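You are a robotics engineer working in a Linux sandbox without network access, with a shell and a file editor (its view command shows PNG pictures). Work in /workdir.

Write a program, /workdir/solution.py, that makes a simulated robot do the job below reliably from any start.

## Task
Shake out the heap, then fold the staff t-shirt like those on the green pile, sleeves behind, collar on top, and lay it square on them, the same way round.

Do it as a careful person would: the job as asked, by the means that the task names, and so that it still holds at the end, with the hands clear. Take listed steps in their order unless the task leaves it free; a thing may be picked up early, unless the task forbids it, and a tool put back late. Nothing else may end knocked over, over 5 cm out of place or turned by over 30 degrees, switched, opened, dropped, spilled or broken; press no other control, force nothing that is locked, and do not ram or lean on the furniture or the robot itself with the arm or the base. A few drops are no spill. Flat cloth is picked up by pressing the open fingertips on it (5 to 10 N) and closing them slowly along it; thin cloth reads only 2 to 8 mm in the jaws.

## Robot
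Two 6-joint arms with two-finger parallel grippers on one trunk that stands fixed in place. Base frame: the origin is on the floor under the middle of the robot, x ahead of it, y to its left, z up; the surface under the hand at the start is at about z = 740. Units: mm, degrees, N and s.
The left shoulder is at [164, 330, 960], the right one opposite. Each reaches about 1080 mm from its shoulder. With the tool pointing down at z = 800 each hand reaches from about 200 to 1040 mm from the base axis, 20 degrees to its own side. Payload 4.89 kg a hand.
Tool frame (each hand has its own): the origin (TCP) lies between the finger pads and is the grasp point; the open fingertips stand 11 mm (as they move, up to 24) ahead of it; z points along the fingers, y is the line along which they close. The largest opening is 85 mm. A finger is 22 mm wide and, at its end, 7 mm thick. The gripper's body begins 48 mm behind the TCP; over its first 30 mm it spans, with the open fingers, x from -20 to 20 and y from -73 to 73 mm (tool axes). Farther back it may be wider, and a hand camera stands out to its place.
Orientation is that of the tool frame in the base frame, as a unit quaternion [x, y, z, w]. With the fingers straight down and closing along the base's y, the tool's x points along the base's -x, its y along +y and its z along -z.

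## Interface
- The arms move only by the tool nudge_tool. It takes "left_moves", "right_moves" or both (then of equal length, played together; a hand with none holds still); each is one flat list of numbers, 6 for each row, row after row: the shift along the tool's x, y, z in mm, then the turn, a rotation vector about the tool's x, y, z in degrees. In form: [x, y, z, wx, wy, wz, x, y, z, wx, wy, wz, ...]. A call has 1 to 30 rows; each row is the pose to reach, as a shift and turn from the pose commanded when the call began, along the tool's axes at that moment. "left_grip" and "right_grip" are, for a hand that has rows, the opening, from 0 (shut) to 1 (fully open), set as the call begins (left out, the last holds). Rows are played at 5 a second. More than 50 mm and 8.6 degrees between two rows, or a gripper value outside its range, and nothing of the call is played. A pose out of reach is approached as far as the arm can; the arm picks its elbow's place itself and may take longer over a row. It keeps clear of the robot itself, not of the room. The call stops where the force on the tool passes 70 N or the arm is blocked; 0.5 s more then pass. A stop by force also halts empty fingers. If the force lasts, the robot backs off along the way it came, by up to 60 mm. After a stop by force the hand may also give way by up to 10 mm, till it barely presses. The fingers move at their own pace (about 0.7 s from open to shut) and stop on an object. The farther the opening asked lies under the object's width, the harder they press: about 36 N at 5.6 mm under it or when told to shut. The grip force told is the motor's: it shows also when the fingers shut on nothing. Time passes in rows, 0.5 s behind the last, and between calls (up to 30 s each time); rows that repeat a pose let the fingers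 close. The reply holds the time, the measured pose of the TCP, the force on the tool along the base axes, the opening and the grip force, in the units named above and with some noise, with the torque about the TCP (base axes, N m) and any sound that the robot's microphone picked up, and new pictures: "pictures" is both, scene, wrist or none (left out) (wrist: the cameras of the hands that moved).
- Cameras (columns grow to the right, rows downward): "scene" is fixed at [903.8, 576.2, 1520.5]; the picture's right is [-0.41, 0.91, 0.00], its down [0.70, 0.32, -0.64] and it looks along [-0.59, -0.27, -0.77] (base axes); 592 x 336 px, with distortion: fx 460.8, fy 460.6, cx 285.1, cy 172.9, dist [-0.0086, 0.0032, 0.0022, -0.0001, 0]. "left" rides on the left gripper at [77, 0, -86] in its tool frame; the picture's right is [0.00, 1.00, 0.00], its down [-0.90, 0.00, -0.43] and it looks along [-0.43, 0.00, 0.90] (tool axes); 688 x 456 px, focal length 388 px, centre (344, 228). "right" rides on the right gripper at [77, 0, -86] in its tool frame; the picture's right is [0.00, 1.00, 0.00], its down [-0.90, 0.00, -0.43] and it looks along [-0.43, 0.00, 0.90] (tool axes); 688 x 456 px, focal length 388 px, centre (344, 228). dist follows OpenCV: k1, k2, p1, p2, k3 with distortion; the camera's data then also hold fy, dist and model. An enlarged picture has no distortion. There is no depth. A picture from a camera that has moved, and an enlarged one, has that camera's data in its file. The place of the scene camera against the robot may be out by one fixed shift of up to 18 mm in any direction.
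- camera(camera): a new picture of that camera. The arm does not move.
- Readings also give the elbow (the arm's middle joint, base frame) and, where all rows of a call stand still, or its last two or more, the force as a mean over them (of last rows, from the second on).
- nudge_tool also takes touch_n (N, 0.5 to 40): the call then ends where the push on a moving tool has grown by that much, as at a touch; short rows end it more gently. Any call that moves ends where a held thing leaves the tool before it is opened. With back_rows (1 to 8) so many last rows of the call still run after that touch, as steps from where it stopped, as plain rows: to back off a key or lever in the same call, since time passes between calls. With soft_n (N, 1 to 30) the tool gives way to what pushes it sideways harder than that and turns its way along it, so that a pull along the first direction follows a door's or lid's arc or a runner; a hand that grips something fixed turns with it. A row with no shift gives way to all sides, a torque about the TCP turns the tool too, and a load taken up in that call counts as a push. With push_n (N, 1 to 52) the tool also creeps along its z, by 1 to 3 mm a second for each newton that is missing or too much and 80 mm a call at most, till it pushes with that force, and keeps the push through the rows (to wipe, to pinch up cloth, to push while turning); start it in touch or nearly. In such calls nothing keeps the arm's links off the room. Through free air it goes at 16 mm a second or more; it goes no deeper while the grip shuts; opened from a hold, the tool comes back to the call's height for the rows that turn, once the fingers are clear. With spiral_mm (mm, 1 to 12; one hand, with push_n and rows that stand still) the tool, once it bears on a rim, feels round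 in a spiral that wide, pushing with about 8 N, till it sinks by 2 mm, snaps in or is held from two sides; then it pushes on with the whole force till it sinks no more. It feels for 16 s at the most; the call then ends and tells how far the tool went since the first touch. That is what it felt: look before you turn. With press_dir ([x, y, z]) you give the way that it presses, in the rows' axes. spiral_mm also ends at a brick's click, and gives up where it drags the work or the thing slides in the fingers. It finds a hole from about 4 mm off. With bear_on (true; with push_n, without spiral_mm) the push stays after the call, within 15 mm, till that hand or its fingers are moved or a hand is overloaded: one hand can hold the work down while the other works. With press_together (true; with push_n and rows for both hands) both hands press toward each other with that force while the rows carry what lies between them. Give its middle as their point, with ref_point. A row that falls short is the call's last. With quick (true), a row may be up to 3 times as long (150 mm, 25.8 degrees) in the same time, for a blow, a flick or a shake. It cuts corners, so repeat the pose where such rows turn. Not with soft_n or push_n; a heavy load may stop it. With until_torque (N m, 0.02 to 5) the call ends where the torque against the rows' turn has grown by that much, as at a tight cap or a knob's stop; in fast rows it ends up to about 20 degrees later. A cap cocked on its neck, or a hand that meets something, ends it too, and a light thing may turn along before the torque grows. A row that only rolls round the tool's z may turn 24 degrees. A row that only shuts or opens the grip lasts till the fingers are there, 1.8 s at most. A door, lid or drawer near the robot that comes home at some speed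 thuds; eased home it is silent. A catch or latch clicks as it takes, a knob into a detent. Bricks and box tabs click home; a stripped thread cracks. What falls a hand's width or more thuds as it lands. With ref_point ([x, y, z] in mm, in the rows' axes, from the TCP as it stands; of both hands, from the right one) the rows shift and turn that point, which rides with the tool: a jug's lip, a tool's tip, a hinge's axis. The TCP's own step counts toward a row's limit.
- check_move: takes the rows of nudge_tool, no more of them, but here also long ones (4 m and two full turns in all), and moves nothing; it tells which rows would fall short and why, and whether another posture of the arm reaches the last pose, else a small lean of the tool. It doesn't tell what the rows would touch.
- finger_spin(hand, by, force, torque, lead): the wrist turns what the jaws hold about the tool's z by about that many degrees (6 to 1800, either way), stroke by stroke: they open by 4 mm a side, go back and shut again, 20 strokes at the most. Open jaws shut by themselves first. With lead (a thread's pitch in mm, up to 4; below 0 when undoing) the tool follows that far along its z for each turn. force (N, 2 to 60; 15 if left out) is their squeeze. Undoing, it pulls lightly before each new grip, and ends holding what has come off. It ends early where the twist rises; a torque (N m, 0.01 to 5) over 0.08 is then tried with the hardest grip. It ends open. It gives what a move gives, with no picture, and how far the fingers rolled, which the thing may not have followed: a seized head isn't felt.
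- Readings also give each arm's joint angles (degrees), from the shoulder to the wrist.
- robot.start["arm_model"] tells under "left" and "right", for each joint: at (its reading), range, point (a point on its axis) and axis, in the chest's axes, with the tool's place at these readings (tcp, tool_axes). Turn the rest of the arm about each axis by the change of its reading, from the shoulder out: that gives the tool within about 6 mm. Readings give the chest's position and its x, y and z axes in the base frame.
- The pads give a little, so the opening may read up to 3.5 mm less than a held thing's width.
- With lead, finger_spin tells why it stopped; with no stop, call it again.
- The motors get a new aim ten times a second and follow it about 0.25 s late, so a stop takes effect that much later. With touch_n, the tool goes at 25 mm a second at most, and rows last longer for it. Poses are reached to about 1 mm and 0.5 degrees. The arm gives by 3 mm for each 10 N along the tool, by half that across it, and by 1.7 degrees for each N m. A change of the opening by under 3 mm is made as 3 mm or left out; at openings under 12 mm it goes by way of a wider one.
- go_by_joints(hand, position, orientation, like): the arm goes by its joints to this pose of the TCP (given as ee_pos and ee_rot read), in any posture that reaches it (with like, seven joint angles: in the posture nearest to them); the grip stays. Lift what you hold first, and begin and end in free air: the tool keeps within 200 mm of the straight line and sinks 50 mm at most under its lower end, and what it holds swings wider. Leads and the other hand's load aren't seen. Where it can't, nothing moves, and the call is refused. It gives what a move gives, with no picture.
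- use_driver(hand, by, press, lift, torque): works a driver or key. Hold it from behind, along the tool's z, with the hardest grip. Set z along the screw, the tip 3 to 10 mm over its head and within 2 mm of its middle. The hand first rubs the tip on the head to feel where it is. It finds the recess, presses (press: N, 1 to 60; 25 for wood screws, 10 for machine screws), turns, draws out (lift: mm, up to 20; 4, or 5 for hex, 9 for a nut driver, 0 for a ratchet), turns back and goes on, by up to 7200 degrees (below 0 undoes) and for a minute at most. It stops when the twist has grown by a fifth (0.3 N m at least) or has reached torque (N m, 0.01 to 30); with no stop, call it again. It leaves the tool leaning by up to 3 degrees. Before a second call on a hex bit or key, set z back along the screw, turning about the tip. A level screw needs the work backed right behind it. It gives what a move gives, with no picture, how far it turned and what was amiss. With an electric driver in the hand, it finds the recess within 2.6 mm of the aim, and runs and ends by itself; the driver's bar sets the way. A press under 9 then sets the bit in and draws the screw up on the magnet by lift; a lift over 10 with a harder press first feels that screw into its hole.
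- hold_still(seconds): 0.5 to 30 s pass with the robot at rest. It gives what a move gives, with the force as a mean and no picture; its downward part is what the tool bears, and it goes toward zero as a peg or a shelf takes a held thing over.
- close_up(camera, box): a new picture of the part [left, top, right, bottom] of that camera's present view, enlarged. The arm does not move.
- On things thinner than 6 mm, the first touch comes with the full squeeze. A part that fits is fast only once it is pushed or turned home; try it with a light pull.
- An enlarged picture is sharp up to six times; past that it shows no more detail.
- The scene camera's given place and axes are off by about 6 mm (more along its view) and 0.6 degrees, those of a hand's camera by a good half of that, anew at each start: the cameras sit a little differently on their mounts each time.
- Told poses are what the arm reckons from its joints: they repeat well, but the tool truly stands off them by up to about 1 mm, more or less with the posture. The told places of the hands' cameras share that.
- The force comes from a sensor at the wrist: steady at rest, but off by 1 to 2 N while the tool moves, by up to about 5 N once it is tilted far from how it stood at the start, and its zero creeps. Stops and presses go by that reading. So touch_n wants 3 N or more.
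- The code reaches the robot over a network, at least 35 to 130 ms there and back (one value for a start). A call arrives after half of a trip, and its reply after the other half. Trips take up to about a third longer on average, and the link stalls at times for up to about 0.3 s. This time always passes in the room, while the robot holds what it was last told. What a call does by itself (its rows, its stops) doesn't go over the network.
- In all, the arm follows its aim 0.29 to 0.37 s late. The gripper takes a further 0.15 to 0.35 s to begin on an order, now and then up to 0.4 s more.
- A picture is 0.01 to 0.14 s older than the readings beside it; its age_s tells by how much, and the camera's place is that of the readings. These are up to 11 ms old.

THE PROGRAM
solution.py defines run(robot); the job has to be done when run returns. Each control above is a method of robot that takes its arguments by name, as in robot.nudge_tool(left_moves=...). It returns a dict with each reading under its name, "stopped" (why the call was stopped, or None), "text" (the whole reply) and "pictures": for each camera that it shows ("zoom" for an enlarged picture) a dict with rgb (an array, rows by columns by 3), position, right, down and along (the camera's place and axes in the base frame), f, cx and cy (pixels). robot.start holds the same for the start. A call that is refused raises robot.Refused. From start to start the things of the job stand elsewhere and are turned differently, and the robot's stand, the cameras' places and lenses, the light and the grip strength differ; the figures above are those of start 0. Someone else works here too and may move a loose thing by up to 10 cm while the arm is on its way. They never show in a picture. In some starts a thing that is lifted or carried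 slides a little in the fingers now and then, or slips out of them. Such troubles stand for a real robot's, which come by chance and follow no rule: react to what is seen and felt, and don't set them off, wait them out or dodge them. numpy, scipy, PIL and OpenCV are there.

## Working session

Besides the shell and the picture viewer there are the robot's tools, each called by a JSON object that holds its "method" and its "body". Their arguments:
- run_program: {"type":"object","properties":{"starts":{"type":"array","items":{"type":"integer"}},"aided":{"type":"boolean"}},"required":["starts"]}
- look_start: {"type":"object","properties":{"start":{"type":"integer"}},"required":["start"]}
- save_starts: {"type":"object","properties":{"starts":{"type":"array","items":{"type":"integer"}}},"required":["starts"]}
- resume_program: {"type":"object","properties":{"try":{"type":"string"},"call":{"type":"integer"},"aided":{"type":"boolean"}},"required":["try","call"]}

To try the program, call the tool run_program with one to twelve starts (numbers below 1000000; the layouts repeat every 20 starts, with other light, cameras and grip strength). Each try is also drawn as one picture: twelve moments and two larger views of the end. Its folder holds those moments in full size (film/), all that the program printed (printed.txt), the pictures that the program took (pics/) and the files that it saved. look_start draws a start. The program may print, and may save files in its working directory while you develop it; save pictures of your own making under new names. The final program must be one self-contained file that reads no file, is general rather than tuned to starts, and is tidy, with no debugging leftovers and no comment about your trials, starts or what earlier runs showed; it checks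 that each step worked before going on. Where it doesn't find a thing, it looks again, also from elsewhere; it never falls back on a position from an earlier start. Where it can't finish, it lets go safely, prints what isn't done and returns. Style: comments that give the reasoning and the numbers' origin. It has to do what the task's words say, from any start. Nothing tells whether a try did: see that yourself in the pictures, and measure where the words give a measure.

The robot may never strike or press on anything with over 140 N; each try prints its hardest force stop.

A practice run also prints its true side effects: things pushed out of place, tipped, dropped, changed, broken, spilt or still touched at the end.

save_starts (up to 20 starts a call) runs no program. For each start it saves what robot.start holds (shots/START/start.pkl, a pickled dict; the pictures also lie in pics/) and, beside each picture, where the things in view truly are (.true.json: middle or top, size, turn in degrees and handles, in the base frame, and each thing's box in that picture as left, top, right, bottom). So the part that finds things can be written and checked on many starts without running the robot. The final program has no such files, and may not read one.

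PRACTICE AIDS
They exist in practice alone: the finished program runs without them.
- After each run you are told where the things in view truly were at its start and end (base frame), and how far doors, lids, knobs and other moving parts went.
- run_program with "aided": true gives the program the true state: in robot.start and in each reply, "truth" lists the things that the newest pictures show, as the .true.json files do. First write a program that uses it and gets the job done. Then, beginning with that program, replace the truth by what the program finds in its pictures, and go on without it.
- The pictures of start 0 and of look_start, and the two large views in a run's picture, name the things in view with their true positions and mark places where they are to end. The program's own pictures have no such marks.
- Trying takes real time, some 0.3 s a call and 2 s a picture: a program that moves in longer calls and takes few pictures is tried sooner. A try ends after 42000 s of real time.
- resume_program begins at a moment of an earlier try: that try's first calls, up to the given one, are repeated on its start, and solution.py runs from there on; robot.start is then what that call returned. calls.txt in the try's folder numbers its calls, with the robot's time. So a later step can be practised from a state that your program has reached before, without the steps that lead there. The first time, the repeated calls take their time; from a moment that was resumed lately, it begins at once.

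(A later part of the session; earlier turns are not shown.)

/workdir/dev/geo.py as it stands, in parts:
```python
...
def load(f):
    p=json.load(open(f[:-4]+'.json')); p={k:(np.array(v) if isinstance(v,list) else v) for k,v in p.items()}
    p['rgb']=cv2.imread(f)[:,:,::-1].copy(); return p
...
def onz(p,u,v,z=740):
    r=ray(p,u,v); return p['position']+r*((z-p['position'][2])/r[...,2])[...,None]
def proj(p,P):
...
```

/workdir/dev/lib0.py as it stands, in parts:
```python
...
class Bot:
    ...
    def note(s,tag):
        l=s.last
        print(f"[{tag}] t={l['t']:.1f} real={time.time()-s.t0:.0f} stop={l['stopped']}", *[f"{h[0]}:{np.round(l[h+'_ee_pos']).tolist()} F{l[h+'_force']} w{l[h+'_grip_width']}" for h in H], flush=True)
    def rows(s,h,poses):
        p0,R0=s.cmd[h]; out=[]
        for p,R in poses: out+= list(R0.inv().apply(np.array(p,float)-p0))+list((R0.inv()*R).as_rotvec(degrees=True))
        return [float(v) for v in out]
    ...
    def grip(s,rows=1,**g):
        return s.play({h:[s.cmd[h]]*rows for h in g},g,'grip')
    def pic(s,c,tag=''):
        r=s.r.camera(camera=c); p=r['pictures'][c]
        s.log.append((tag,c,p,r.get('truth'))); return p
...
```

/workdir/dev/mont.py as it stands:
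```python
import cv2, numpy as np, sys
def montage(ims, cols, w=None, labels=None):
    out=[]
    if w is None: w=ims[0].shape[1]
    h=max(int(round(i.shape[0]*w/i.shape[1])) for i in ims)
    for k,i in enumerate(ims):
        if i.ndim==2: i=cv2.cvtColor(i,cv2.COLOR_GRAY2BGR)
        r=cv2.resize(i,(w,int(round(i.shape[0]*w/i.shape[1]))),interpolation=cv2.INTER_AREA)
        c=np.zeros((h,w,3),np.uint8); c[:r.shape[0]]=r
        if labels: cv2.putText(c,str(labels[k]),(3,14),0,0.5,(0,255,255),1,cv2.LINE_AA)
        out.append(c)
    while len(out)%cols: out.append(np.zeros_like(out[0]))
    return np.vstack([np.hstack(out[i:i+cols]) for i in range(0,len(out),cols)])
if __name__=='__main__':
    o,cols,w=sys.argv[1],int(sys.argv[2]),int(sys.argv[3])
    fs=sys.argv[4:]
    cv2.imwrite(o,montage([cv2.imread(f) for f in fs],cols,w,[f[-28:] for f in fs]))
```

View /tmp/b.jpg

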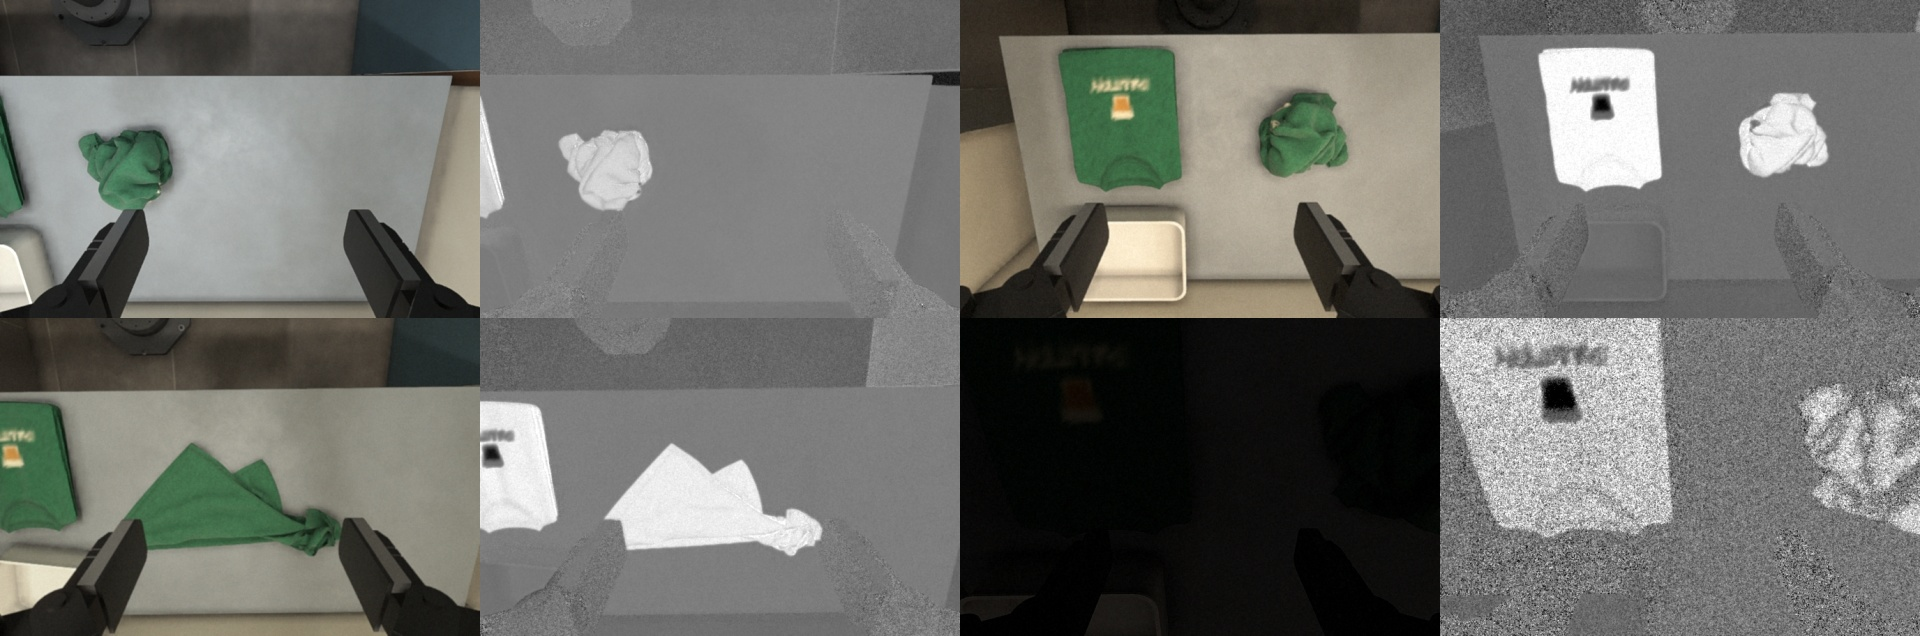

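```bash
cd /workdir/dev; cat > core.py <<'E'
import time, pickle, os
import numpy as np, cv2
from scipy import ndimage, optimize
from scipy.spatial.transform import Rotation as Rot

HANDS=('left','right')
UP=np.array([0.,0.,1.])
TABLE=740.
BASE={'left':np.array([60.,420,960]),'right':np.array([60.,-420,960])}
SIDESTEP={'left':-134.,'right':134.}
def unit(v):
    v=np.asarray(v,float); return v/max(np.linalg.norm(v),1e-9)
def norm(v): return float(np.linalg.norm(v))
def bearing(v): return float(np.degrees(np.arctan2(v[1],v[0])))
def along(a): return np.array([np.cos(np.radians(a)),np.sin(np.radians(a))])
def at(xy,z): return np.array([xy[0],xy[1],z],float)
def wrap(a,period=360.): return (a+period/2)%period-period/2
def down(yaw=0.,pitch=0.,roll=0.):
    return Rot.from_euler('yxz',[180-pitch,roll,yaw],degrees=True)
def heading(h,p):
    d=np.asarray(p,float)[:2]-BASE[h][:2]
    return bearing(d)-np.degrees(np.arcsin(SIDESTEP[h]/max(norm(d),200.)))
def extension(h,p,R):
    z=R.apply(UP); c=np.asarray(p,float)-242*z
    n=at(along(heading(h,c)+90),0)
    return norm(c-BASE[h]-SIDESTEP[h]*n-100*unit(np.cross(z,n)))
def leaned(h,p,yaw,limit=795.):
    axis=at(along(heading(h,p)-90),0)
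    options=[Rot.from_rotvec(axis*t,degrees=True)*down(yaw) for t in range(0,100,2)]
    ext=np.array([extension(h,p,R) for R in options])
    return options[int(np.argmax(ext<=limit)) if ext.min()<=limit else int(np.argmin(ext))]
def tip_ahead(w): return 24-57+np.sqrt(57**2-(w/2-5.3)**2)

class Halted(Exception): pass

class Arms:
    def __init__(s,robot):
        s.robot=robot; s.last=robot.start; s.aim={h:s.pose(h) for h in HANDS}; s.t0=time.time(); s.log=[]; s.n=0
    def pose(s,h): return np.array(s.last[h+'_ee_pos'],float),Rot.from_quat(s.last[h+'_ee_rot'])
    def width(s,h): return s.last[h+'_grip_width']
    def force(s,h): return np.array(s.last[h+'_force'],float)
    def note(s,tag):
        l=s.last
        print(f"[{s.n} {tag}] t={l['t']:.1f} real={time.time()-s.t0:.0f}",*[f"{h[0]}:{np.round(l[h+'_ee_pos']).astype(int).tolist()} F{l[h+'_force']} w{l[h+'_grip_width']}" for h in HANDS],file=s.out,flush=True)
        ex=[x for x in l['text'].split('\n') if not x.startswith(('left_','right_','chest','t:')) and 'joints allow' not in x]
        if ex: print('    ',ex,file=s.out,flush=True)
    def move(s,*legs,grip=None,tag='move',**options):
        """legs: dicts with left/right poses, and speed (mm/s) or rows"""
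        hands=[h for h in HANDS if any(h in leg for leg in legs) or h in (grip or {})]
        now={h:s.aim[h] for h in hands}; rows=[]
        for leg in legs:
            goal={h:leg.get(h,now[h]) for h in hands}
            turn={h:(now[h][1].inv()*goal[h][1]).as_rotvec() for h in hands}
            speed=leg.get('speed',600.)
            n=max(max(norm(goal[h][0]-now[h][0])/(speed/5),np.degrees(norm(turn[h]))/(22. if speed>250 else 8.)) for h in hands)
            n=max(int(np.ceil(n)),leg.get('rows',1))
            rows+=[{h:(now[h][0]+(goal[h][0]-now[h][0])*k/n,now[h][1]*Rot.from_rotvec(turn[h]*k/n)) for h in hands} for k in range(1,n+1)]
            now=goal
        for first in range(0,len(rows),30):
            part=rows[first:first+30]; args=dict(options)
            for h in hands:
                p0,R0=s.aim[h]
                poses=[(np.maximum(r[h][0],[-1e9,-1e9,TABLE+10]),r[h][1]) for r in part]
                args[h+'_moves']=[float(v) for p,R in poses for v in (*R0.inv().apply(p-p0),*(R0.inv()*R).as_rotvec(degrees=True))]
                if any(norm(b[0]-a[0])>49.9 or np.degrees((a[1].inv()*b[1]).magnitude())>8.5 for a,b in zip([s.aim[h]]+poses,poses)): args['quick']=True
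                if grip and h in grip: args[h+'_grip']=float(grip[h])/85
            s.last=s.robot.nudge_tool(**args); s.n+=1
            short=bool(s.last['stopped']) or 'out of reach' in s.last['text']
            for h in hands: s.aim[h]=s.pose(h) if short or 'push_n' in args else part[-1][h]
            s.note(tag)
            if s.last['stopped']: return False
        return True
    def picture(s,c,tag=''):
        for _ in range(3):
            r=s.robot.camera(camera=c); s.n+=1; p=r['pictures'][c]
            if p['rgb'].mean()>30: break
            print('dark',c,p['rgb'].mean(),file=s.out)
        s.log.append((tag,c,p,r.get('truth'),s.n)); return p
    def save(s): pickle.dump(s.log,open('log.pkl','wb'))

# ---------------------------------------------------------------- seeing
CELL=2.
GX=np.arange(100,1250,CELL); GY=np.arange(-600,1300,CELL)
def to_mm(rc): return np.asarray(rc,float)*CELL+[GX[0],GY[0]]
def to_cell(xy): return (np.asarray(xy,float)[...,:2]-[GX[0],GY[0]])/CELL
def project(pic,P):
    d=np.asarray(P,float)-pic['position']; z=np.maximum(d@pic['along'],1e-3)
    return np.stack([pic['cx']+pic['f']*(d@pic['right'])/z,pic['cy']+pic['f']*(d@pic['down'])/z],-1)
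def clear_of_fingers(shape):
    m=np.ones(shape[:2],np.uint8)
    finger=np.array([(168,272),(220,272),(228,345),(185,456),(0,456),(0,408),(50,394),(95,358),(135,303)])
    cv2.fillPoly(m,[finger,finger*[-1,1]+[shape[1],0]],0)
    m[:2]=m[-2:]=0; m[:,:2]=m[:,-2:]=0
    return m
def top_view(pic,z):
    X,Y=np.meshgrid(GX,GY,indexing='ij')
    P=np.stack([X,Y,np.full_like(X,z)],-1)
    uv=np.clip(project(pic,P),-50,2000).astype(np.float32)
    rgb=cv2.remap(pic['rgb'].astype(np.float32),uv[...,0],uv[...,1],cv2.INTER_LINEAR)
    seen=cv2.remap(clear_of_fingers(pic['rgb'].shape),uv[...,0],uv[...,1],cv2.INTER_NEAREST)>0
    d=P-pic['position']; steep=-d[...,2]/np.linalg.norm(d,axis=-1)
    return rgb,seen*steep
def greenness(rgb):
    a=cv2.GaussianBlur(rgb,(0,0),0.8)
    return (a[...,1]-np.maximum(a[...,0],a[...,2]))/(a.sum(2)+10)
class Map:
    def __init__(s,pics,z=TABLE+3):
        views=[top_view(p,z) for p in pics]
        best=np.argmax([w for _,w in views],0)
        s.rgb=np.take_along_axis(np.array([v for v,_ in views]),best[None,...,None],0)[0]
        s.seen=np.max([w for _,w in views],0)>0
        s.g=np.take_along_axis(np.array([greenness(v) for v,_ in views]),best[None],0)[0]*s.seen
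        s.green=ndimage.binary_opening(s.g>0.055,iterations=1)
def blobs(mask,least=5000.):
    lab,n=ndimage.label(mask); size=ndimage.sum(mask,lab,range(1,n+1))*CELL**2
    return [ndimage.binary_fill_holes(lab==k+1) for k in np.argsort(-size) if size[k]>least]
def outline(mask):
    c=max(cv2.findContours(mask.astype(np.uint8),cv2.RETR_EXTERNAL,cv2.CHAIN_APPROX_NONE)[0],key=len)
    return to_mm(c[:,0,::-1])
def points(mask): return to_mm(np.argwhere(mask))
def near_edge(pics):
    found=[]
    for p in pics:
        rgb,w=top_view(p,TABLE); v=np.log(cv2.blur(rgb.sum(2),(9,1))+10)
        step=(v[4:]-v[:-4])*(w[4:]>0)*(w[:-4]>0)*(greenness(rgb)[4:]<.04)
        step[GX[2:-2]>650]=0
        for j in range(0,len(GY),5):
            i=int(np.argmax(ndimage.uniform_filter1d(step[:,j],3)))
            if step[i,j]>0.3: found.append(GX[i+2])
    found=np.array(found); mode=found[np.argmax([(abs(found-f)<8).sum() for f in found])]
    return float(found[abs(found-mode)<12].mean())
def corners(mask,radius=45.,most=0.38):
    """(tip, inward unit vector, share of the disc covered)"""
    line=outline(mask); r=int(radius/CELL); yy,xx=np.mgrid[-r:r+1,-r:r+1]; disc=(xx**2+yy**2<=r*r).astype(np.float32)
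    share=cv2.filter2D(mask.astype(np.float32),-1,disc/disc.sum())
    c=np.round(to_cell(line)).astype(int); v=share[c[:,0],c[:,1]]; P=points(mask); out=[]
    for k in np.argsort(v):
        if v[k]>most: break
        if all(norm(line[k]-o[0])>radius for o in out):
            out.append((line[k],unit(P[np.linalg.norm(P-line[k],axis=1)<radius].mean(0)-line[k]),float(v[k])))
    return out
def show(m,marks=(),box=(200,1150,-450,1150),lines=()):
    im=np.clip(m.rgb*m.seen[...,None],0,255).astype(np.uint8)[:,:,::-1].copy()
    for l,col in lines: cv2.polylines(im,[np.round(to_cell(l)[:,::-1]*8).astype(np.int32)],True,col,1,cv2.LINE_AA,3)
    a=to_cell([box[0],box[2]]).astype(int); b=to_cell([box[1],box[3]]).astype(int)
    im=im[a[0]:b[0],a[1]:b[1]][::-1,::-1].copy()
    px=lambda p:(int((box[3]-p[1])/CELL),int((box[1]-p[0])/CELL))
    for x in range(-(-box[0]//100)*100,box[1],100):
        cv2.putText(im,str(x),(2,px((x,0))[1]+4),0,.3,(0,255,255))
        for y in range(-(-box[2]//100)*100,box[3],100): cv2.circle(im,px((x,y)),0,(0,255,255),-1)
    for y in range(-(-box[2]//100)*100,box[3],100): cv2.putText(im,str(y),(px((0,y))[0]-10,im.shape[0]-3),0,.3,(0,255,255))
    for p,t in marks: cv2.circle(im,px(p),2,(255,0,255),-1); cv2.putText(im,str(t),(px(p)[0]+4,px(p)[1]-2),0,.4,(255,0,255))
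    return im
E
python3 - <<'E'
from core import *
from geo import load
from mont import montage
import pickle
for s in (1,6,7,14):
    pics=[load(f'../runs/004_start{s}/pics/001_{c}.png') for c in HANDS]
    t=time.time(); print(s,near_edge(pics),near_edge(pics[:1]),near_edge(pics[1:]),time.time()-t)
    m=Map(pics[1:],779)
    for b in blobs(m.green): print(cv2.minAreaRect(outline(b).astype(np.float32)), b.sum()*4)
ims=[]
for s in (0,1,6,7):
    L=pickle.load(open(f'../runs/005_start{s}/log.pkl','rb'))
    m=Map([L[0][2]]); b=[b for b in blobs(m.green) if points(b).mean(0)[1]>150][0]
    ims.append(show(m,[(c[0],round(c[2],2)) for c in corners(b)],(250,1000,100,900)))
cv2.imwrite('/tmp/b.jpg',montage(ims,4))
E
```

```text
1 422.1467889908257 422.7479674796748 421.36842105263156 0.38486576080322266
((617.3515625, -150.30422973632812), (357.5112609863281, 273.83111572265625), 1.6365771293640137) 88928
((633.130859375, 340.13128662109375), (244.65415954589844, 161.8734893798828), 65.65890502929688) 22684
6 471.3665158371041 471.6585365853659 471.0 0.287700891494751
((666.0, -129.0), (270.0, 356.0), 90.0) 90008
((672.1035766601562, 368.5791931152344), (325.47357177734375, 156.90011596679688), 54.84113311767578) 27936
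7 274.6880733944954 274.64285714285717 274.7358490566038 0.2610604763031006
((483.2307434082031, -218.92445373535156), (348.3730163574219, 274.5633544921875), 1.023030161857605) 90856
((511.8292236328125, 223.09609985351562), (202.305419921875, 217.07415771484375), 12.619321823120117) 34360
14 374.35238095238094 375.0 373.5217391304348 0.25748276710510254
((567.0, 28.0), (354.0, 280.0), -0.0) 91236
((625.2221069335938, 348.9728698730469), (238.57461547851562, 273.1907653808594), 5.572197437286377) 43796
```

View /tmp/b.jpg

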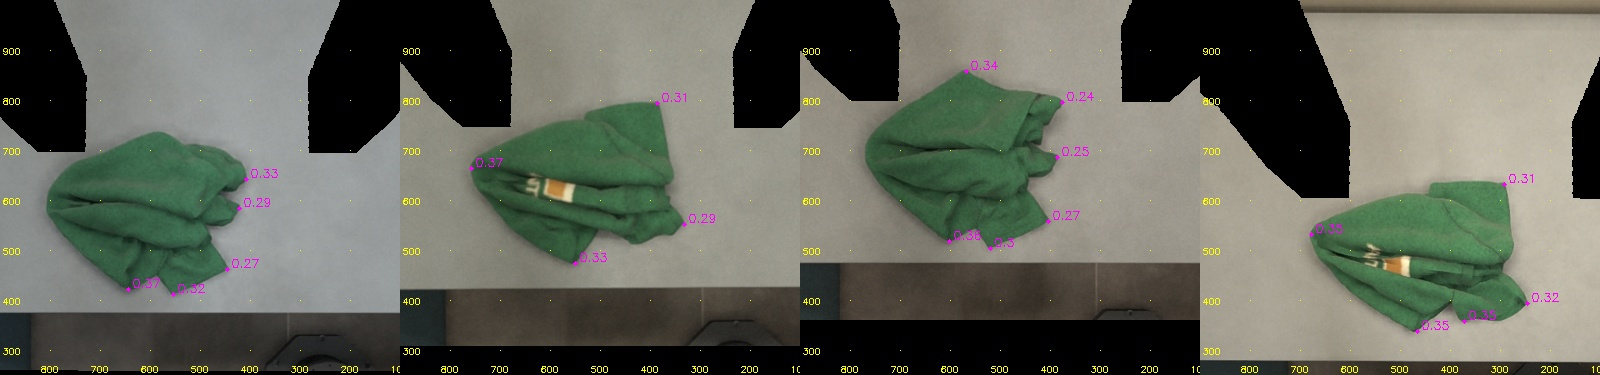

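```bash
cd /workdir; cat >> dev/core.py <<'E'
def roughness(m,mask,p,radius=45.):
    v=np.log(cv2.GaussianBlur(m.rgb[...,1],(0,0),0.8)+5); g=np.hypot(*np.gradient(v))
    inner=ndimage.binary_erosion(mask,iterations=3); P=np.argwhere(inner); P=P[np.linalg.norm(to_mm(P)-p,axis=1)<radius]
    return float(np.mean(g[P[:,0],P[:,1]])) if len(P) else 1.
def footprint(pics,z=TABLE+5):
    views=[top_view(p,z) for p in pics]
    ok=np.all([(greenness(v)>0.055)|(w==0) for v,w in views],0)
    return ok
YAW0={'left':30.,'right':45.}
def pinch_pose(h,xy,close_along,slack=45):
    """yaw, pitch for a pinch that closes along the given bearing"""
    best=None
    for off in range(-slack,slack+1,5):
        yaw=wrap(close_along-90+off-YAW0[h],180)+YAW0[h]
        for pitch in sorted(range(-30,31,2),key=abs):
            R=down(yaw,pitch); e=extension(h,at(xy,TABLE+3)-22*R.apply(UP),R)
            cost=abs(pitch)+0.5*abs(off)+10*max(0,e-797)
            if best is None or cost<best[0]: best=(cost,yaw,pitch)
            if e<=797: break
    return best[1:]
E
cat > solution.py <<'E'
import sys, os
sys.path.insert(0,'/workdir/dev')
from core import *
class Job:
    def __init__(s,robot):
        s.a=Arms(robot); s.a.out=open('log.txt','w'); s.yaw={h:0. for h in HANDS}; s.k=0
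        s.seed=int(os.getcwd().split('start')[-1])
    def say(s,*x): print(*x,file=s.a.out,flush=True)
    def truth(s,n=3):
        for e in s.a.log[::-1][:n]:
            for t in e[3] or []:
                if 'staff' in t['name']:
                    s.say('   truth',{k:t[k] for k in ('own_corners','neck','lies_open','top_z')}); return t
    def draw(s,m,tag,marks=()):
        t=s.truth(); marks=list(marks)
        if t: marks+=[(q,'HHSSN'[k]+str(k)) for k,q in enumerate(t['own_corners']+[t['neck']])]
        s.k+=1; cv2.imwrite(f'v{s.k:02d}_{tag}.png',show(m,marks)); s.a.save(); return t
    def leg(s,speed=600.,rows=1,**ps):
        return dict(speed=speed,rows=rows,**{h:(np.array(p,float),leaned(h,p,s.yaw[h])) for h,p in ps.items()})
    def shirt(s,m,extra=None):
        g=m.green&~s.pilemask
        if extra is not None: g&=extra
        return blobs(g)[0]
    def look(s,cy,tag):
        a=s.a; x=s.x0+90; s.yaw={h:0. for h in HANDS}
        a.move(dict(left=(np.array([x,cy+200,1350.]),down(0,-10)),right=(np.array([x-40,min(cy-330,60),1300.]),down(0,-4,14))),grip={h:85 for h in HANDS},tag='look')
        pics=[a.picture(h,tag) for h in HANDS]
        a.move(dict(left=(np.array([x+60,cy-20,1350.]),down(0,-10)),right=s.park),tag='look')
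        pics.append(a.picture('left',tag))
        return Map(pics),pics
    def pinch(s,targets,w=40.,then=()):
        a=s.a; over={}; low={}; on={}
        for h,(xy,closing) in targets.items():
            yaw,pitch=pinch_pose(h,xy,closing); s.yaw[h]=yaw; R=down(yaw,pitch)
            q=at(xy,TABLE+0.5+11*abs(np.sin(np.radians(pitch))))-R.apply(UP)*tip_ahead(w)
            over[h]=(q+[0,0,170],leaned(h,q+[0,0,170],yaw) if abs(pitch)>0 or extension(h,q+[0,0,170],R)>800 else R); low[h]=(q+[0,0,40],R); on[h]=(q,R)
            s.say('   pinch',h,np.round(xy),round(yaw),pitch)
        a.move(over,dict(low,speed=400),grip={h:w for h in targets},tag='over')
        a.move(dict({h:(q+[0,0,12],R) for h,(q,R) in on.items()},speed=150),dict(on,speed=40),tag='on')
        up=lambda d:{h:(a.aim[h][0]+[0,0,d],R) for h,(q,R) in on.items()}
        v=s.seed%3
        if v==0: a.move(dict(up(2),rows=6),dict(up(50),speed=120),grip={h:0 for h in targets},tag='close0')
        elif v==1: a.move(dict(up(0),rows=1),dict(up(2),rows=1),dict(up(50),speed=120),grip={h:0 for h in targets},tag='close1')
        else: a.move(dict(up(3),rows=2),dict(up(0),rows=2),dict(up(3),rows=2),dict(up(50),speed=120),grip={h:0 for h in targets},tag='close2')
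        return all(a.width(h)>1 for h in targets)
    def release(s,hands,w=45):
        a=s.a; up=lambda d:{h:at(a.aim[h][0],a.aim[h][0][2]+d) for h in hands}
        a.move(s.leg(rows=4,**up(4)),s.leg(250,**up(100)),grip={h:w for h in hands},tag='release')
    def lay(s,d,right_end,left_x,depth):
        """both hands hold, d apart: hang in the gap, drag over the edge"""
        a=s.a; x0=s.x0; xh=x0-45; yr=right_end[1]
        dx=left_x-right_end[0]; left_end=[left_x,yr+np.sqrt(d*d-dx*dx)]
        z=TABLE+depth
        a.move(s.leg(right=[xh+120,yr+50,z-60],left=[xh+120,yr+d-50,z-60]),s.leg(400,right=[xh,yr,z],left=[xh,yr+d,z]),s.leg(rows=2),tag='hang')
        for c in ('left','right','scene'): a.picture(c,'hang')
        s.truth()
        z=TABLE+60
        a.move(s.leg(450,right=[xh,yr,TABLE+200],left=[xh,yr+d,TABLE+200]),s.leg(300,right=[x0+100,yr,z+30],left=[x0+100,yr+d,z+30]),
               s.leg(300,right=at(right_end,z),left=at(left_end,z)),s.leg(150,right=at(right_end,TABLE+32),left=at(left_end,TABLE+32)),tag='drag')
    def run(s):
        a=s.a; s.park=(np.array([430.,-200,1250]),down())
        a.move(dict(left=(np.array([470.,500,1380]),down(0,-10)),right=(np.array([480.,-80,1350]),down(0,-6))),tag='survey')
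        pics=[a.picture(h,'survey') for h in HANDS]
        s.x0=x0=near_edge(pics)
        T=[t for t in a.robot.start['truth'] if 'folded' in t['name']][0]['centre']
        X,Y=np.meshgrid(GX,GY,indexing='ij'); s.yp=yp=T[1]+150
        s.pilemask=(Y<yp+15)
        s.say('x0',x0,'yp',yp)
        if s.seed%20==1:
            for h,p,R in [('right',[450,-150,1250],down(-90,75)),('right',[450,-150,1250],down(-120,60)),('left',[450,600,1250],down(90,75)),('left',[450,600,1250],down(120,60)),('left',[450,600,1250],down(0,-50)),('right',[480,-300,1250],down(0,-50))]:
                a.move({h:(np.array(p,float),R),'speed':250},tag='room'); a.picture(h,'room')
        cy=points(s.shirt(Map(pics))).mean(0)[1]
        for attempt in range(3):
            m,pics=s.look(cy,'heap'); b=s.shirt(m,footprint(pics))
            cs=[(c[2]+2.0*roughness(m,b,c[0]),)+c for c in corners(b,most=0.45) if c[0][0]>x0+12]
            cs.sort(key=lambda c:c[0]); s.draw(m,'heap',[(c[1],f'{c[0]:.2f}/{c[3]:.2f}') for c in cs])
            _,tip,inward,_=cs[0]
            if not s.pinch({'left':(tip+20*inward,bearing(inward)+90)}): s.release(['left']); continue
            top=np.array([x0+90,yp+130,1620.]); end=np.array([x0+400,yp+850,830.])
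            legs=[s.leg(left=[x0+160,yp+300,1150]),s.leg(left=top)]
            if s.seed%2: legs+=[s.leg(740,left=top-[0,0,120],rows=1),s.leg(rows=1),s.leg(740,left=top),s.leg(rows=1)]*2
            a.move(*legs,s.leg(rows=2),tag='lift')
            for c in ('left','scene'): a.picture(c,'lift')
            s.truth()
            a.move(dict(s.leg(450,left=end),right=(np.array([x0+60,yp+50,1200.]),down(0,-5,14))) if False else s.leg(450,left=end),dict(right=(np.array([x0+60,yp+50,1200.]),down(0,-5,14))),tag='streak')
            m=Map([a.picture('right','tail')]); b=s.shirt(m); L=outline(b)
            dist=np.linalg.norm(L-end[:2],axis=1); tip=L[np.argmax(dist)]; P=points(b); inward=unit(P[np.linalg.norm(P-tip,axis=1)<45].mean(0)-tip)
            xy=tip+20*inward; d=norm(at(xy,TABLE)-end)
            s.draw(m,'tail',[(xy,round(d))]); s.say('   streak',d)
            if d>700 and s.pinch({'right':(xy,bearing(inward)+90)}): break
            a.move(s.leg(left=end-[0,0,50]),tag='lower'); s.release(['left']); cy=(end[1]+tip[1])/2
        else: return
        s.lay(d,[x0+420,yp+70],x0+580,520); s.release(HANDS)
        m,pics=s.look(yp+450,'diag'); t=s.draw(m,'diag'); b=s.shirt(m); P=points(b)
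        oc=np.array(t['own_corners']); ks=2+int(np.argmin(oc[2:,0])); kh=3-ks
        def inset(q):
            near=P[np.linalg.norm(P-q[:2],axis=1)<60]
            if len(near)==0: near=P[np.argsort(np.linalg.norm(P-q[:2],axis=1))[:300]]
            v=unit(near.mean(0)-q[:2]); xy=q[:2]+22*v; xy[0]=max(xy[0],x0+22); return xy,bearing(v)+90
        S,Hm=inset(oc[ks]),inset(oc[kh]); d=norm(S[0]-Hm[0])+10
        s.say('   side',ks,kh,d)
        s.pinch({'left':S,'right':Hm} if S[0][1]>Hm[0][1] else {'left':Hm,'right':S})
        sleeve_left=S[0][1]>Hm[0][1]
        if sleeve_left: s.lay(d,[x0+450,yp+60],x0+585,680)
        else: s.lay(d,[x0+490,yp+130],x0+360,680)
        s.release(HANDS)
        m,pics=s.look(yp+400,'flat'); t=s.draw(m,'flat'); b=s.shirt(m); P=points(b)
        print('lies open',t['lies_open'])
        oc=np.array(t['own_corners']); S,Hm=inset(oc[ks]),inset(oc[kh])
        if t['lies_open']<0.6 or not sleeve_left: return
        s.pinch({'left':S,'right':Hm},w=30)
        legs=[]
        for u in (0.25,0.5,0.75,1.):
            c=(1-np.cos(np.pi*u))/2; hgt=np.sin(np.pi*u)
            legs.append(s.leg(250,left=at(S[0]-[380*c,0],TABLE+32+140*hgt),right=at(Hm[0]-[120*c,0],TABLE+32+35*hgt)))
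        a.move(*legs,tag='fold'); s.release(HANDS,30)
        m,pics=s.look(yp+400,'fold'); t=s.draw(m,'fold')
def run(robot):
    j=Job(robot)
    try: j.run()
    finally: j.a.save()
E
cd dev; python3 -c "
from core import *
print(down(20,10,5).as_quat(), (Rot.from_euler('z',20,degrees=True)*Rot.from_euler('x',5,degrees=True)*Rot.from_euler('y',170,degrees=True)).as_quat(), down(0,10,10).apply(UP))
for h,p,R in [('left',[560,750,1350],down(0,-10)),('left',[620,450,1350],down(0,-10)),('right',[520,60,1300],down(0,-4,14)),('right',[480,-80,1350],down(0,-6)),('right',[530,100,1200],down(0,-5,14)),('right',[430,225,1200],down(0,-5,14)),('left',[450,600,1250],down(0,-50)),('right',[480,-300,1250],down(0,-50)),('right',[450,-150,1250],down(-90,75)),('left',[450,600,1250],down(90,75))]: print(h,p,round(extension(h,p,R)),heading(h,np.array(p)-242*R.apply(UP)))
print(pinch_pose('right',[820,110],40),pinch_pose('right',[920,90],90),pinch_pose('left',[950,650],90))
"
```

```text
[-0.16907882  0.98078667  0.05791328  0.07820435] [-0.16907882  0.98078667  0.05791328  0.07820435] [ 0.17364818  0.17101007 -0.96984631]
left [560, 750, 1350] 826 43.52490499996591
left [620, 450, 1350] 810 15.69737723441325
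right [520, 60, 1300] 772 29.326244426127687
right [480, -80, 1350] 779 23.525184750258266
right [530, 100, 1200] 731 31.764690001137396
right [430, 225, 1200] 752 45.35614015227667
left [450, 600, 1250] 732 30.213691098531083
right [480, -300, 1250] 750 -1.3281848039984467
right [450, -150, 1250] 735 40.11141090360347
left [450, 600, 1250] 412 12.051849203363071
(-30.0, 12) (0.0, 28) (0.0, 4)
```

```bash
cd /workdir; sed -i "s/cy+200,1350\./cy+200,1330./; s/cy-20,1350\./cy-20,1330./" solution.py
python3 - <<'E'
s=open('solution.py').read()
a=s.index("[('right',[450,-150,1250],down(-90,75))"); b=s.index(":\n",a)
s=s[:a]+"[('right',[480,-200,1250],down(-50,45)),('right',[480,-250,1250],down(-95,25)),('right',[480,-300,1250],down(0,-50)),('right',[480,-200,1250],down(0,0)),('left',[480,650,1250],down(70,45)),('left',[480,650,1250],down(110,25)),('left',[450,600,1250],down(0,-50))]"+s[b:]
open('solution.py','w').write(s)
E
python3 -c "import ast;ast.parse(open('solution.py').read())"
```

```text
(no output)
```

{"method": "run_program", "body": {"starts": [0,1,2,4,5,6,7,9,12,14,15,18], "aided": true}}

```text
start 0: the program ran to its end; ended at 92 s after 54 calls; force stops 0; side effects: none; picture: runs/006_start0/film.png
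truly, at the start (base frame, mm): green staff t-shirt middle [607.0, 362.0, 784.0], its own corners (two of the hem, then the upper outer ends) [[513.0, 354.0, 744.0], [618.0, 381.0, 742.0], [527.0, 237.0, 752.0], [538.0, 422.0, 741.0]], the middle of its top edge [716.0, 331.0, 745.0], 12% lying open; folded green t-shirt middle [585.0, -94.0, 769.0], turned -89.0 degrees; folded green t-shirt middle [591.0, -102.0, 749.0], turned -91.0 degrees
truly, at the end (base frame, mm): green staff t-shirt middle [579.0, 451.0, 745.0], its own corners (two of the hem, then the upper outer ends) [[695.0, 93.0, 749.0], [436.0, 155.0, 757.0], [368.0, 625.0, 674.0], [546.0, 595.0, 782.0]], the middle of its top edge [656.0, 747.0, 742.0], 61% lying open
lies open 0.88

start 1: the program ran to its end; ended at 95 s after 62 calls; force stops 0; side effects: none; picture: runs/006_start1/film.png
truly, at the start (base frame, mm): green staff t-shirt middle [674.0, 317.0, 784.0], its own corners (two of the hem, then the upper outer ends) [[767.0, 325.0, 744.0], [663.0, 299.0, 742.0], [754.0, 443.0, 752.0], [742.0, 258.0, 741.0]], the middle of its top edge [564.0, 349.0, 745.0], 12% lying open; folded green t-shirt middle [634.0, -147.0, 769.0], turned -89.0 degrees; folded green t-shirt middle [640.0, -155.0, 749.0], turned -92.0 degrees
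truly, at the end (base frame, mm): green staff t-shirt middle [706.0, 503.0, 755.0], its own corners (two of the hem, then the upper outer ends) [[838.0, 867.0, 784.0], [736.0, 514.0, 785.0], [653.0, 199.0, 742.0], [595.0, 450.0, 752.0]], the middle of its top edge [563.0, 303.0, 749.0], 33% lying open

start 2: the program ran to its end; ended at 64 s after 48 calls; force stops 0; side effects: none; picture: runs/006_start2/film.png
truly, at the start (base frame, mm): green staff t-shirt middle [607.0, 362.0, 784.0], its own corners (two of the hem, then the upper outer ends) [[513.0, 354.0, 744.0], [618.0, 381.0, 742.0], [527.0, 237.0, 752.0], [538.0, 422.0, 741.0]], the middle of its top edge [716.0, 331.0, 745.0], 12% lying open; folded green t-shirt middle [589.0, -164.0, 769.0], turned -89.0 degrees; folded green t-shirt middle [596.0, -171.0, 749.0], turned -91.0 degrees
truly, at the end (base frame, mm): green staff t-shirt middle [623.0, 516.0, 757.0], its own corners (two of the hem, then the upper outer ends) [[652.0, 402.0, 757.0], [488.0, 203.0, 743.0], [484.0, 315.0, 767.0], [782.0, 854.0, 764.0]], the middle of its top edge [686.0, 520.0, 785.0], 30% lying open

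start 4: the program ran to its end; ended at 81 s after 48 calls; force stops 0; side effects: none; picture: runs/006_start4/film.png
truly, at the start (base frame, mm): green staff t-shirt middle [557.0, 362.0, 784.0], its own corners (two of the hem, then the upper outer ends) [[463.0, 354.0, 744.0], [568.0, 381.0, 742.0], [477.0, 237.0, 752.0], [488.0, 422.0, 741.0]], the middle of its top edge [666.0, 331.0, 745.0], 12% lying open; folded green t-shirt middle [542.0, -116.0, 769.0], turned -87.0 degrees; folded green t-shirt middle [547.0, -120.0, 749.0], turned -89.0 degrees
truly, at the end (base frame, mm): green staff t-shirt middle [641.0, 673.0, 767.0], its own corners (two of the hem, then the upper outer ends) [[703.0, 506.0, 742.0], [690.0, 587.0, 741.0], [492.0, 604.0, 758.0], [673.0, 593.0, 780.0]], the middle of its top edge [613.0, 629.0, 777.0], 29% lying open

start 5: the program ran to its end; ended at 75 s after 48 calls; force stops 0; side effects: none; picture: runs/006_start5/film.png
truly, at the start (base frame, mm): green staff t-shirt middle [624.0, 317.0, 784.0], its own corners (two of the hem, then the upper outer ends) [[717.0, 325.0, 744.0], [613.0, 299.0, 742.0], [704.0, 443.0, 752.0], [692.0, 258.0, 741.0]], the middle of its top edge [514.0, 349.0, 745.0], 12% lying open; folded green t-shirt middle [572.0, -94.0, 769.0], turned -89.0 degrees; folded green t-shirt middle [578.0, -101.0, 749.0], turned -92.0 degrees
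truly, at the end (base frame, mm): green staff t-shirt middle [615.0, 561.0, 756.0], its own corners (two of the hem, then the upper outer ends) [[739.0, 904.0, 778.0], [780.0, 590.0, 752.0], [487.0, 311.0, 741.0], [607.0, 439.0, 777.0]], the middle of its top edge [548.0, 385.0, 742.0], 36% lying open

start 6: the program ran to its end; ended at 78 s after 48 calls; force stops 0; side effects: none; picture: runs/006_start6/film.png
truly, at the start (base frame, mm): green staff t-shirt middle [707.0, 362.0, 784.0], its own corners (two of the hem, then the upper outer ends) [[613.0, 354.0, 744.0], [718.0, 381.0, 742.0], [627.0, 237.0, 752.0], [638.0, 422.0, 741.0]], the middle of its top edge [816.0, 331.0, 745.0], 12% lying open; folded green t-shirt middle [685.0, -125.0, 769.0], turned -90.0 degrees
truly, at the end (base frame, mm): green staff t-shirt middle [695.0, 538.0, 753.0], its own corners (two of the hem, then the upper outer ends) [[693.0, 404.0, 764.0], [542.0, 291.0, 742.0], [619.0, 267.0, 755.0], [878.0, 884.0, 747.0]], the middle of its top edge [761.0, 554.0, 759.0], 36% lying open

start 7: the program ran to its end; ended at 79 s after 48 calls; force stops 0; side effects: none; picture: runs/006_start7/film.png
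truly, at the start (base frame, mm): green staff t-shirt middle [524.0, 217.0, 784.0], its own corners (two of the hem, then the upper outer ends) [[617.0, 225.0, 744.0], [513.0, 199.0, 742.0], [604.0, 343.0, 752.0], [592.0, 158.0, 741.0]], the middle of its top edge [414.0, 249.0, 745.0], 12% lying open; folded green t-shirt middle [491.0, -224.0, 769.0], turned -88.0 degrees; folded green t-shirt middle [497.0, -230.0, 749.0], turned -91.0 degrees
truly, at the end (base frame, mm): green staff t-shirt middle [581.0, 576.0, 769.0], its own corners (two of the hem, then the upper outer ends) [[523.0, 385.0, 750.0], [573.0, 371.0, 742.0], [590.0, 490.0, 741.0], [553.0, 498.0, 815.0]], the middle of its top edge [581.0, 671.0, 742.0], 22% lying open

start 9: the program ran to its end; ended at 82 s after 48 calls; force stops 0; side effects: none; picture: runs/006_start9/film.png
truly, at the start (base frame, mm): green staff t-shirt middle [574.0, 267.0, 784.0], its own corners (two of the hem, then the upper outer ends) [[667.0, 275.0, 744.0], [563.0, 249.0, 742.0], [654.0, 393.0, 752.0], [642.0, 208.0, 741.0]], the middle of its top edge [464.0, 299.0, 745.0], 12% lying open; folded green t-shirt middle [523.0, -141.0, 769.0], turned -89.0 degrees; folded green t-shirt middle [530.0, -149.0, 749.0], turned -92.0 degrees
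truly, at the end (base frame, mm): green staff t-shirt middle [641.0, 654.0, 765.0], its own corners (two of the hem, then the upper outer ends) [[578.0, 511.0, 777.0], [562.0, 436.0, 742.0], [590.0, 430.0, 768.0], [653.0, 752.0, 773.0]], the middle of its top edge [564.0, 701.0, 751.0], 23% lying open

start 12: the program ran to its end; ended at 77 s after 62 calls; force stops 0; side effects: none; picture: runs/006_start12/film.png
truly, at the start (base frame, mm): green staff t-shirt middle [607.0, 362.0, 784.0], its own corners (two of the hem, then the upper outer ends) [[513.0, 354.0, 744.0], [618.0, 381.0, 742.0], [527.0, 237.0, 752.0], [538.0, 422.0, 741.0]], the middle of its top edge [716.0, 331.0, 745.0], 12% lying open; folded green t-shirt middle [585.0, -107.0, 769.0], turned -88.0 degrees; folded green t-shirt middle [591.0, -114.0, 749.0], turned -91.0 degrees
truly, at the end (base frame, mm): green staff t-shirt middle [653.0, 562.0, 756.0], its own corners (two of the hem, then the upper outer ends) [[511.0, 267.0, 742.0], [573.0, 430.0, 751.0], [753.0, 904.0, 775.0], [643.0, 312.0, 753.0]], the middle of its top edge [802.0, 639.0, 742.0], 34% lying open

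start 14: the program ran to its end; ended at 67 s after 48 calls; force stops 0; side effects: none; picture: runs/006_start14/film.png
truly, at the start (base frame, mm): green staff t-shirt middle [607.0, 362.0, 784.0], its own corners (two of the hem, then the upper outer ends) [[513.0, 354.0, 744.0], [618.0, 381.0, 742.0], [527.0, 237.0, 752.0], [538.0, 422.0, 741.0]], the middle of its top edge [716.0, 331.0, 745.0], 12% lying open; folded green t-shirt middle [578.0, 34.0, 769.0], turned -89.0 degrees; folded green t-shirt middle [584.0, 27.0, 749.0], turned -92.0 degrees
truly, at the end (base frame, mm): green staff t-shirt middle [631.0, 696.0, 757.0], its own corners (two of the hem, then the upper outer ends) [[765.0, 1021.0, 770.0], [720.0, 714.0, 764.0], [495.0, 426.0, 745.0], [602.0, 548.0, 783.0]], the middle of its top edge [599.0, 493.0, 742.0], 28% lying open

start 15: the program ran to its end; ended at 81 s after 48 calls; force stops 0; side effects: none; picture: runs/006_start15/film.png
truly, at the start (base frame, mm): green staff t-shirt middle [524.0, 317.0, 784.0], its own corners (two of the hem, then the upper outer ends) [[617.0, 325.0, 744.0], [513.0, 299.0, 742.0], [604.0, 443.0, 752.0], [592.0, 258.0, 741.0]], the middle of its top edge [414.0, 349.0, 745.0], 12% lying open; folded green t-shirt middle [480.0, -131.0, 769.0], turned -87.0 degrees; folded green t-shirt middle [485.0, -136.0, 749.0], turned -90.0 degrees; laundry tub middle [820.0, -120.0, 790.0], turned -91.0 degrees
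truly, at the end (base frame, mm): green staff t-shirt middle [597.0, 680.0, 765.0], its own corners (two of the hem, then the upper outer ends) [[643.0, 602.0, 742.0], [549.0, 505.0, 742.0], [472.0, 452.0, 747.0], [662.0, 699.0, 764.0]], the middle of its top edge [613.0, 555.0, 762.0], 19% lying open

start 18: the program ran to its end; ended at 74 s after 48 calls; force stops 0; side effects: none; picture: runs/006_start18/film.png
truly, at the start (base frame, mm): green staff t-shirt middle [674.0, 317.0, 784.0], its own corners (two of the hem, then the upper outer ends) [[767.0, 325.0, 744.0], [663.0, 299.0, 742.0], [754.0, 443.0, 752.0], [742.0, 258.0, 741.0]], the middle of its top edge [564.0, 349.0, 745.0], 12% lying open; folded green t-shirt middle [632.0, -124.0, 769.0], turned -85.0 degrees; folded green t-shirt middle [637.0, -127.0, 749.0], turned -88.0 degrees
truly, at the end (base frame, mm): green staff t-shirt middle [767.0, 730.0, 760.0], its own corners (two of the hem, then the upper outer ends) [[648.0, 464.0, 751.0], [665.0, 536.0, 742.0], [806.0, 673.0, 741.0], [670.0, 669.0, 741.0]], the middle of its top edge [784.0, 801.0, 742.0], 25% lying open
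```

```bash
cd /workdir; for s in 0 1 2 4 5 6 7 9 12 14 15 18; do echo "$s: $(stat -c %y runs/006_start$s/solution.py | cut -c12-19) $(stat -c %y runs/006_start$s/log.txt | cut -c12-19) $(grep -o 'real=[0-9]*' runs/006_start$s/log.txt | tail -1) streaks $(grep '  streak' runs/006_start$s/log.txt | awk '{printf "%d ", $2}') dark $(grep -c dark runs/006_start$s/log.txt)"; done; for s in 0 1 2; do grep -E "close| on\]" runs/006_start$s/log.txt | cut -c1-95 | head -8; done; python3 dev/mont.py /tmp/a.jpg 3 640 runs/006_start0/v*.png
```

```text
0: 03:01:49 03:49:04 real=2832 streaks 702  dark 0
1: 03:00:58 03:44:31 real=2612 streaks 677 485 674  dark 0
2: 03:00:59 03:37:06 real=2166 streaks 525 677 680  dark 0
4: 03:01:47 03:45:42 real=2634 streaks 483 617 471  dark 0
5: 03:00:59 03:45:04 real=2643 streaks 388 634 672  dark 0
6: 03:01:48 03:43:44 real=2514 streaks 461 648 690  dark 0
7: 03:00:58 03:44:59 real=2640 streaks 673 440 459  dark 0
9: 03:01:45 03:54:39 real=3172 streaks 449 392 463  dark 0
12: 03:01:01 03:48:29 real=2847 streaks 452 676 678  dark 21
14: 03:01:51 03:39:30 real=2258 streaks 499 605 659  dark 0
15: 03:01:00 03:53:16 real=3135 streaks 453 455 447  dark 0
18: 03:01:51 03:45:58 real=2646 streaks 682 488 431  dark 0
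[10 on] t=8.8 real=96 l:[546, 240, 766] F[0.3, -0.2, 8.2] w40.9 r:[430, -198, 1250] F[-1.0, 1.0
[11 close0] t=15.8 real=492 l:[544, 240, 813] F[0.2, -0.2, -0.6] w2.3 r:[430, -198, 1250] F[-0.
[18 on] t=27.5 real=992 l:[770, 906, 830] F[0.5, -0.1, -1.0] w2.3 r:[405, 313, 766] F[0.1, 0.4,
[19 close0] t=30.4 real=1131 l:[770, 906, 830] F[0.4, -0.2, -0.8] w2.3 r:[404, 313, 813] F[-0.1
[32 on] t=49.3 real=1645 l:[416, 446, 765] F[0.6, 0.2, 6.9] w40.0 r:[786, 121, 764] F[-0.9, 0.5
[33 close0] t=56.4 real=2011 l:[416, 446, 812] F[0.5, 0.2, -0.7] w4.1 r:[786, 121, 812] F[-0.2,
[46 on] t=75.6 real=2458 l:[919, 592, 767] F[-1.4, -0.5, 6.6] w29.9 r:[819, 109, 767] F[-1.0, 0
[47 close0] t=82.7 real=2694 l:[919, 592, 812] F[0.0, 0.2, -0.8] w2.9 r:[819, 109, 814] F[-0.2,
[24 on] t=28.6 real=199 l:[594, 393, 765] F[-1.8, 0.1, 8.1] w40.8 r:[430, -200, 1250] F[-1.4, 0
[25 close1] t=30.8 real=342 l:[594, 393, 812] F[-0.3, 0.4, -0.7] w3.7 r:[430, -200, 1250] F[-1.
[39 on] t=52.5 real=1057 l:[825, 676, 770] F[-1.2, -1.2, 13.5] w40.8 r:[430, -200, 1250] F[-1.2
[40 close1] t=54.6 real=1199 l:[824, 677, 813] F[-0.3, 0.0, -0.8] w2.7 r:[430, -200, 1250] F[-1
[54 on] t=77.3 real=1938 l:[625, 420, 764] F[-0.7, 0.2, 7.2] w40.8 r:[431, -199, 1250] F[-1.0, 
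[55 close1] t=80.6 real=2100 l:[625, 420, 812] F[0.0, 0.1, -0.9] w5.1 r:[431, -199, 1250] F[-1.
[10 on] t=10.5 real=200 l:[718, 374, 765] F[0.3, 0.6, 5.6] w40.0 r:[430, -199, 1250] F[0.1, 0.2
[11 close2] t=12.9 real=346 l:[717, 374, 813] F[0.1, 0.3, -0.5] w3.2 r:[430, -199, 1250] F[0.3,
[25 on] t=31.8 real=929 l:[479, 408, 764] F[-0.4, -0.4, 3.8] w40.8 r:[430, -200, 1250] F[0.1, -
[26 close2] t=34.1 real=1041 l:[479, 407, 814] F[0.3, 0.0, -0.4] w4.4 r:[430, -200, 1250] F[0.1
[40 on] t=52.1 real=1596 l:[563, 197, 765] F[0.4, -0.5, 4.3] w40.5 r:[430, -200, 1250] F[-0.2, 
[41 close2] t=54.4 real=1698 l:[562, 198, 812] F[0.2, 0.2, -0.2] w4.1 r:[430, -200, 1250] F[0.1
```

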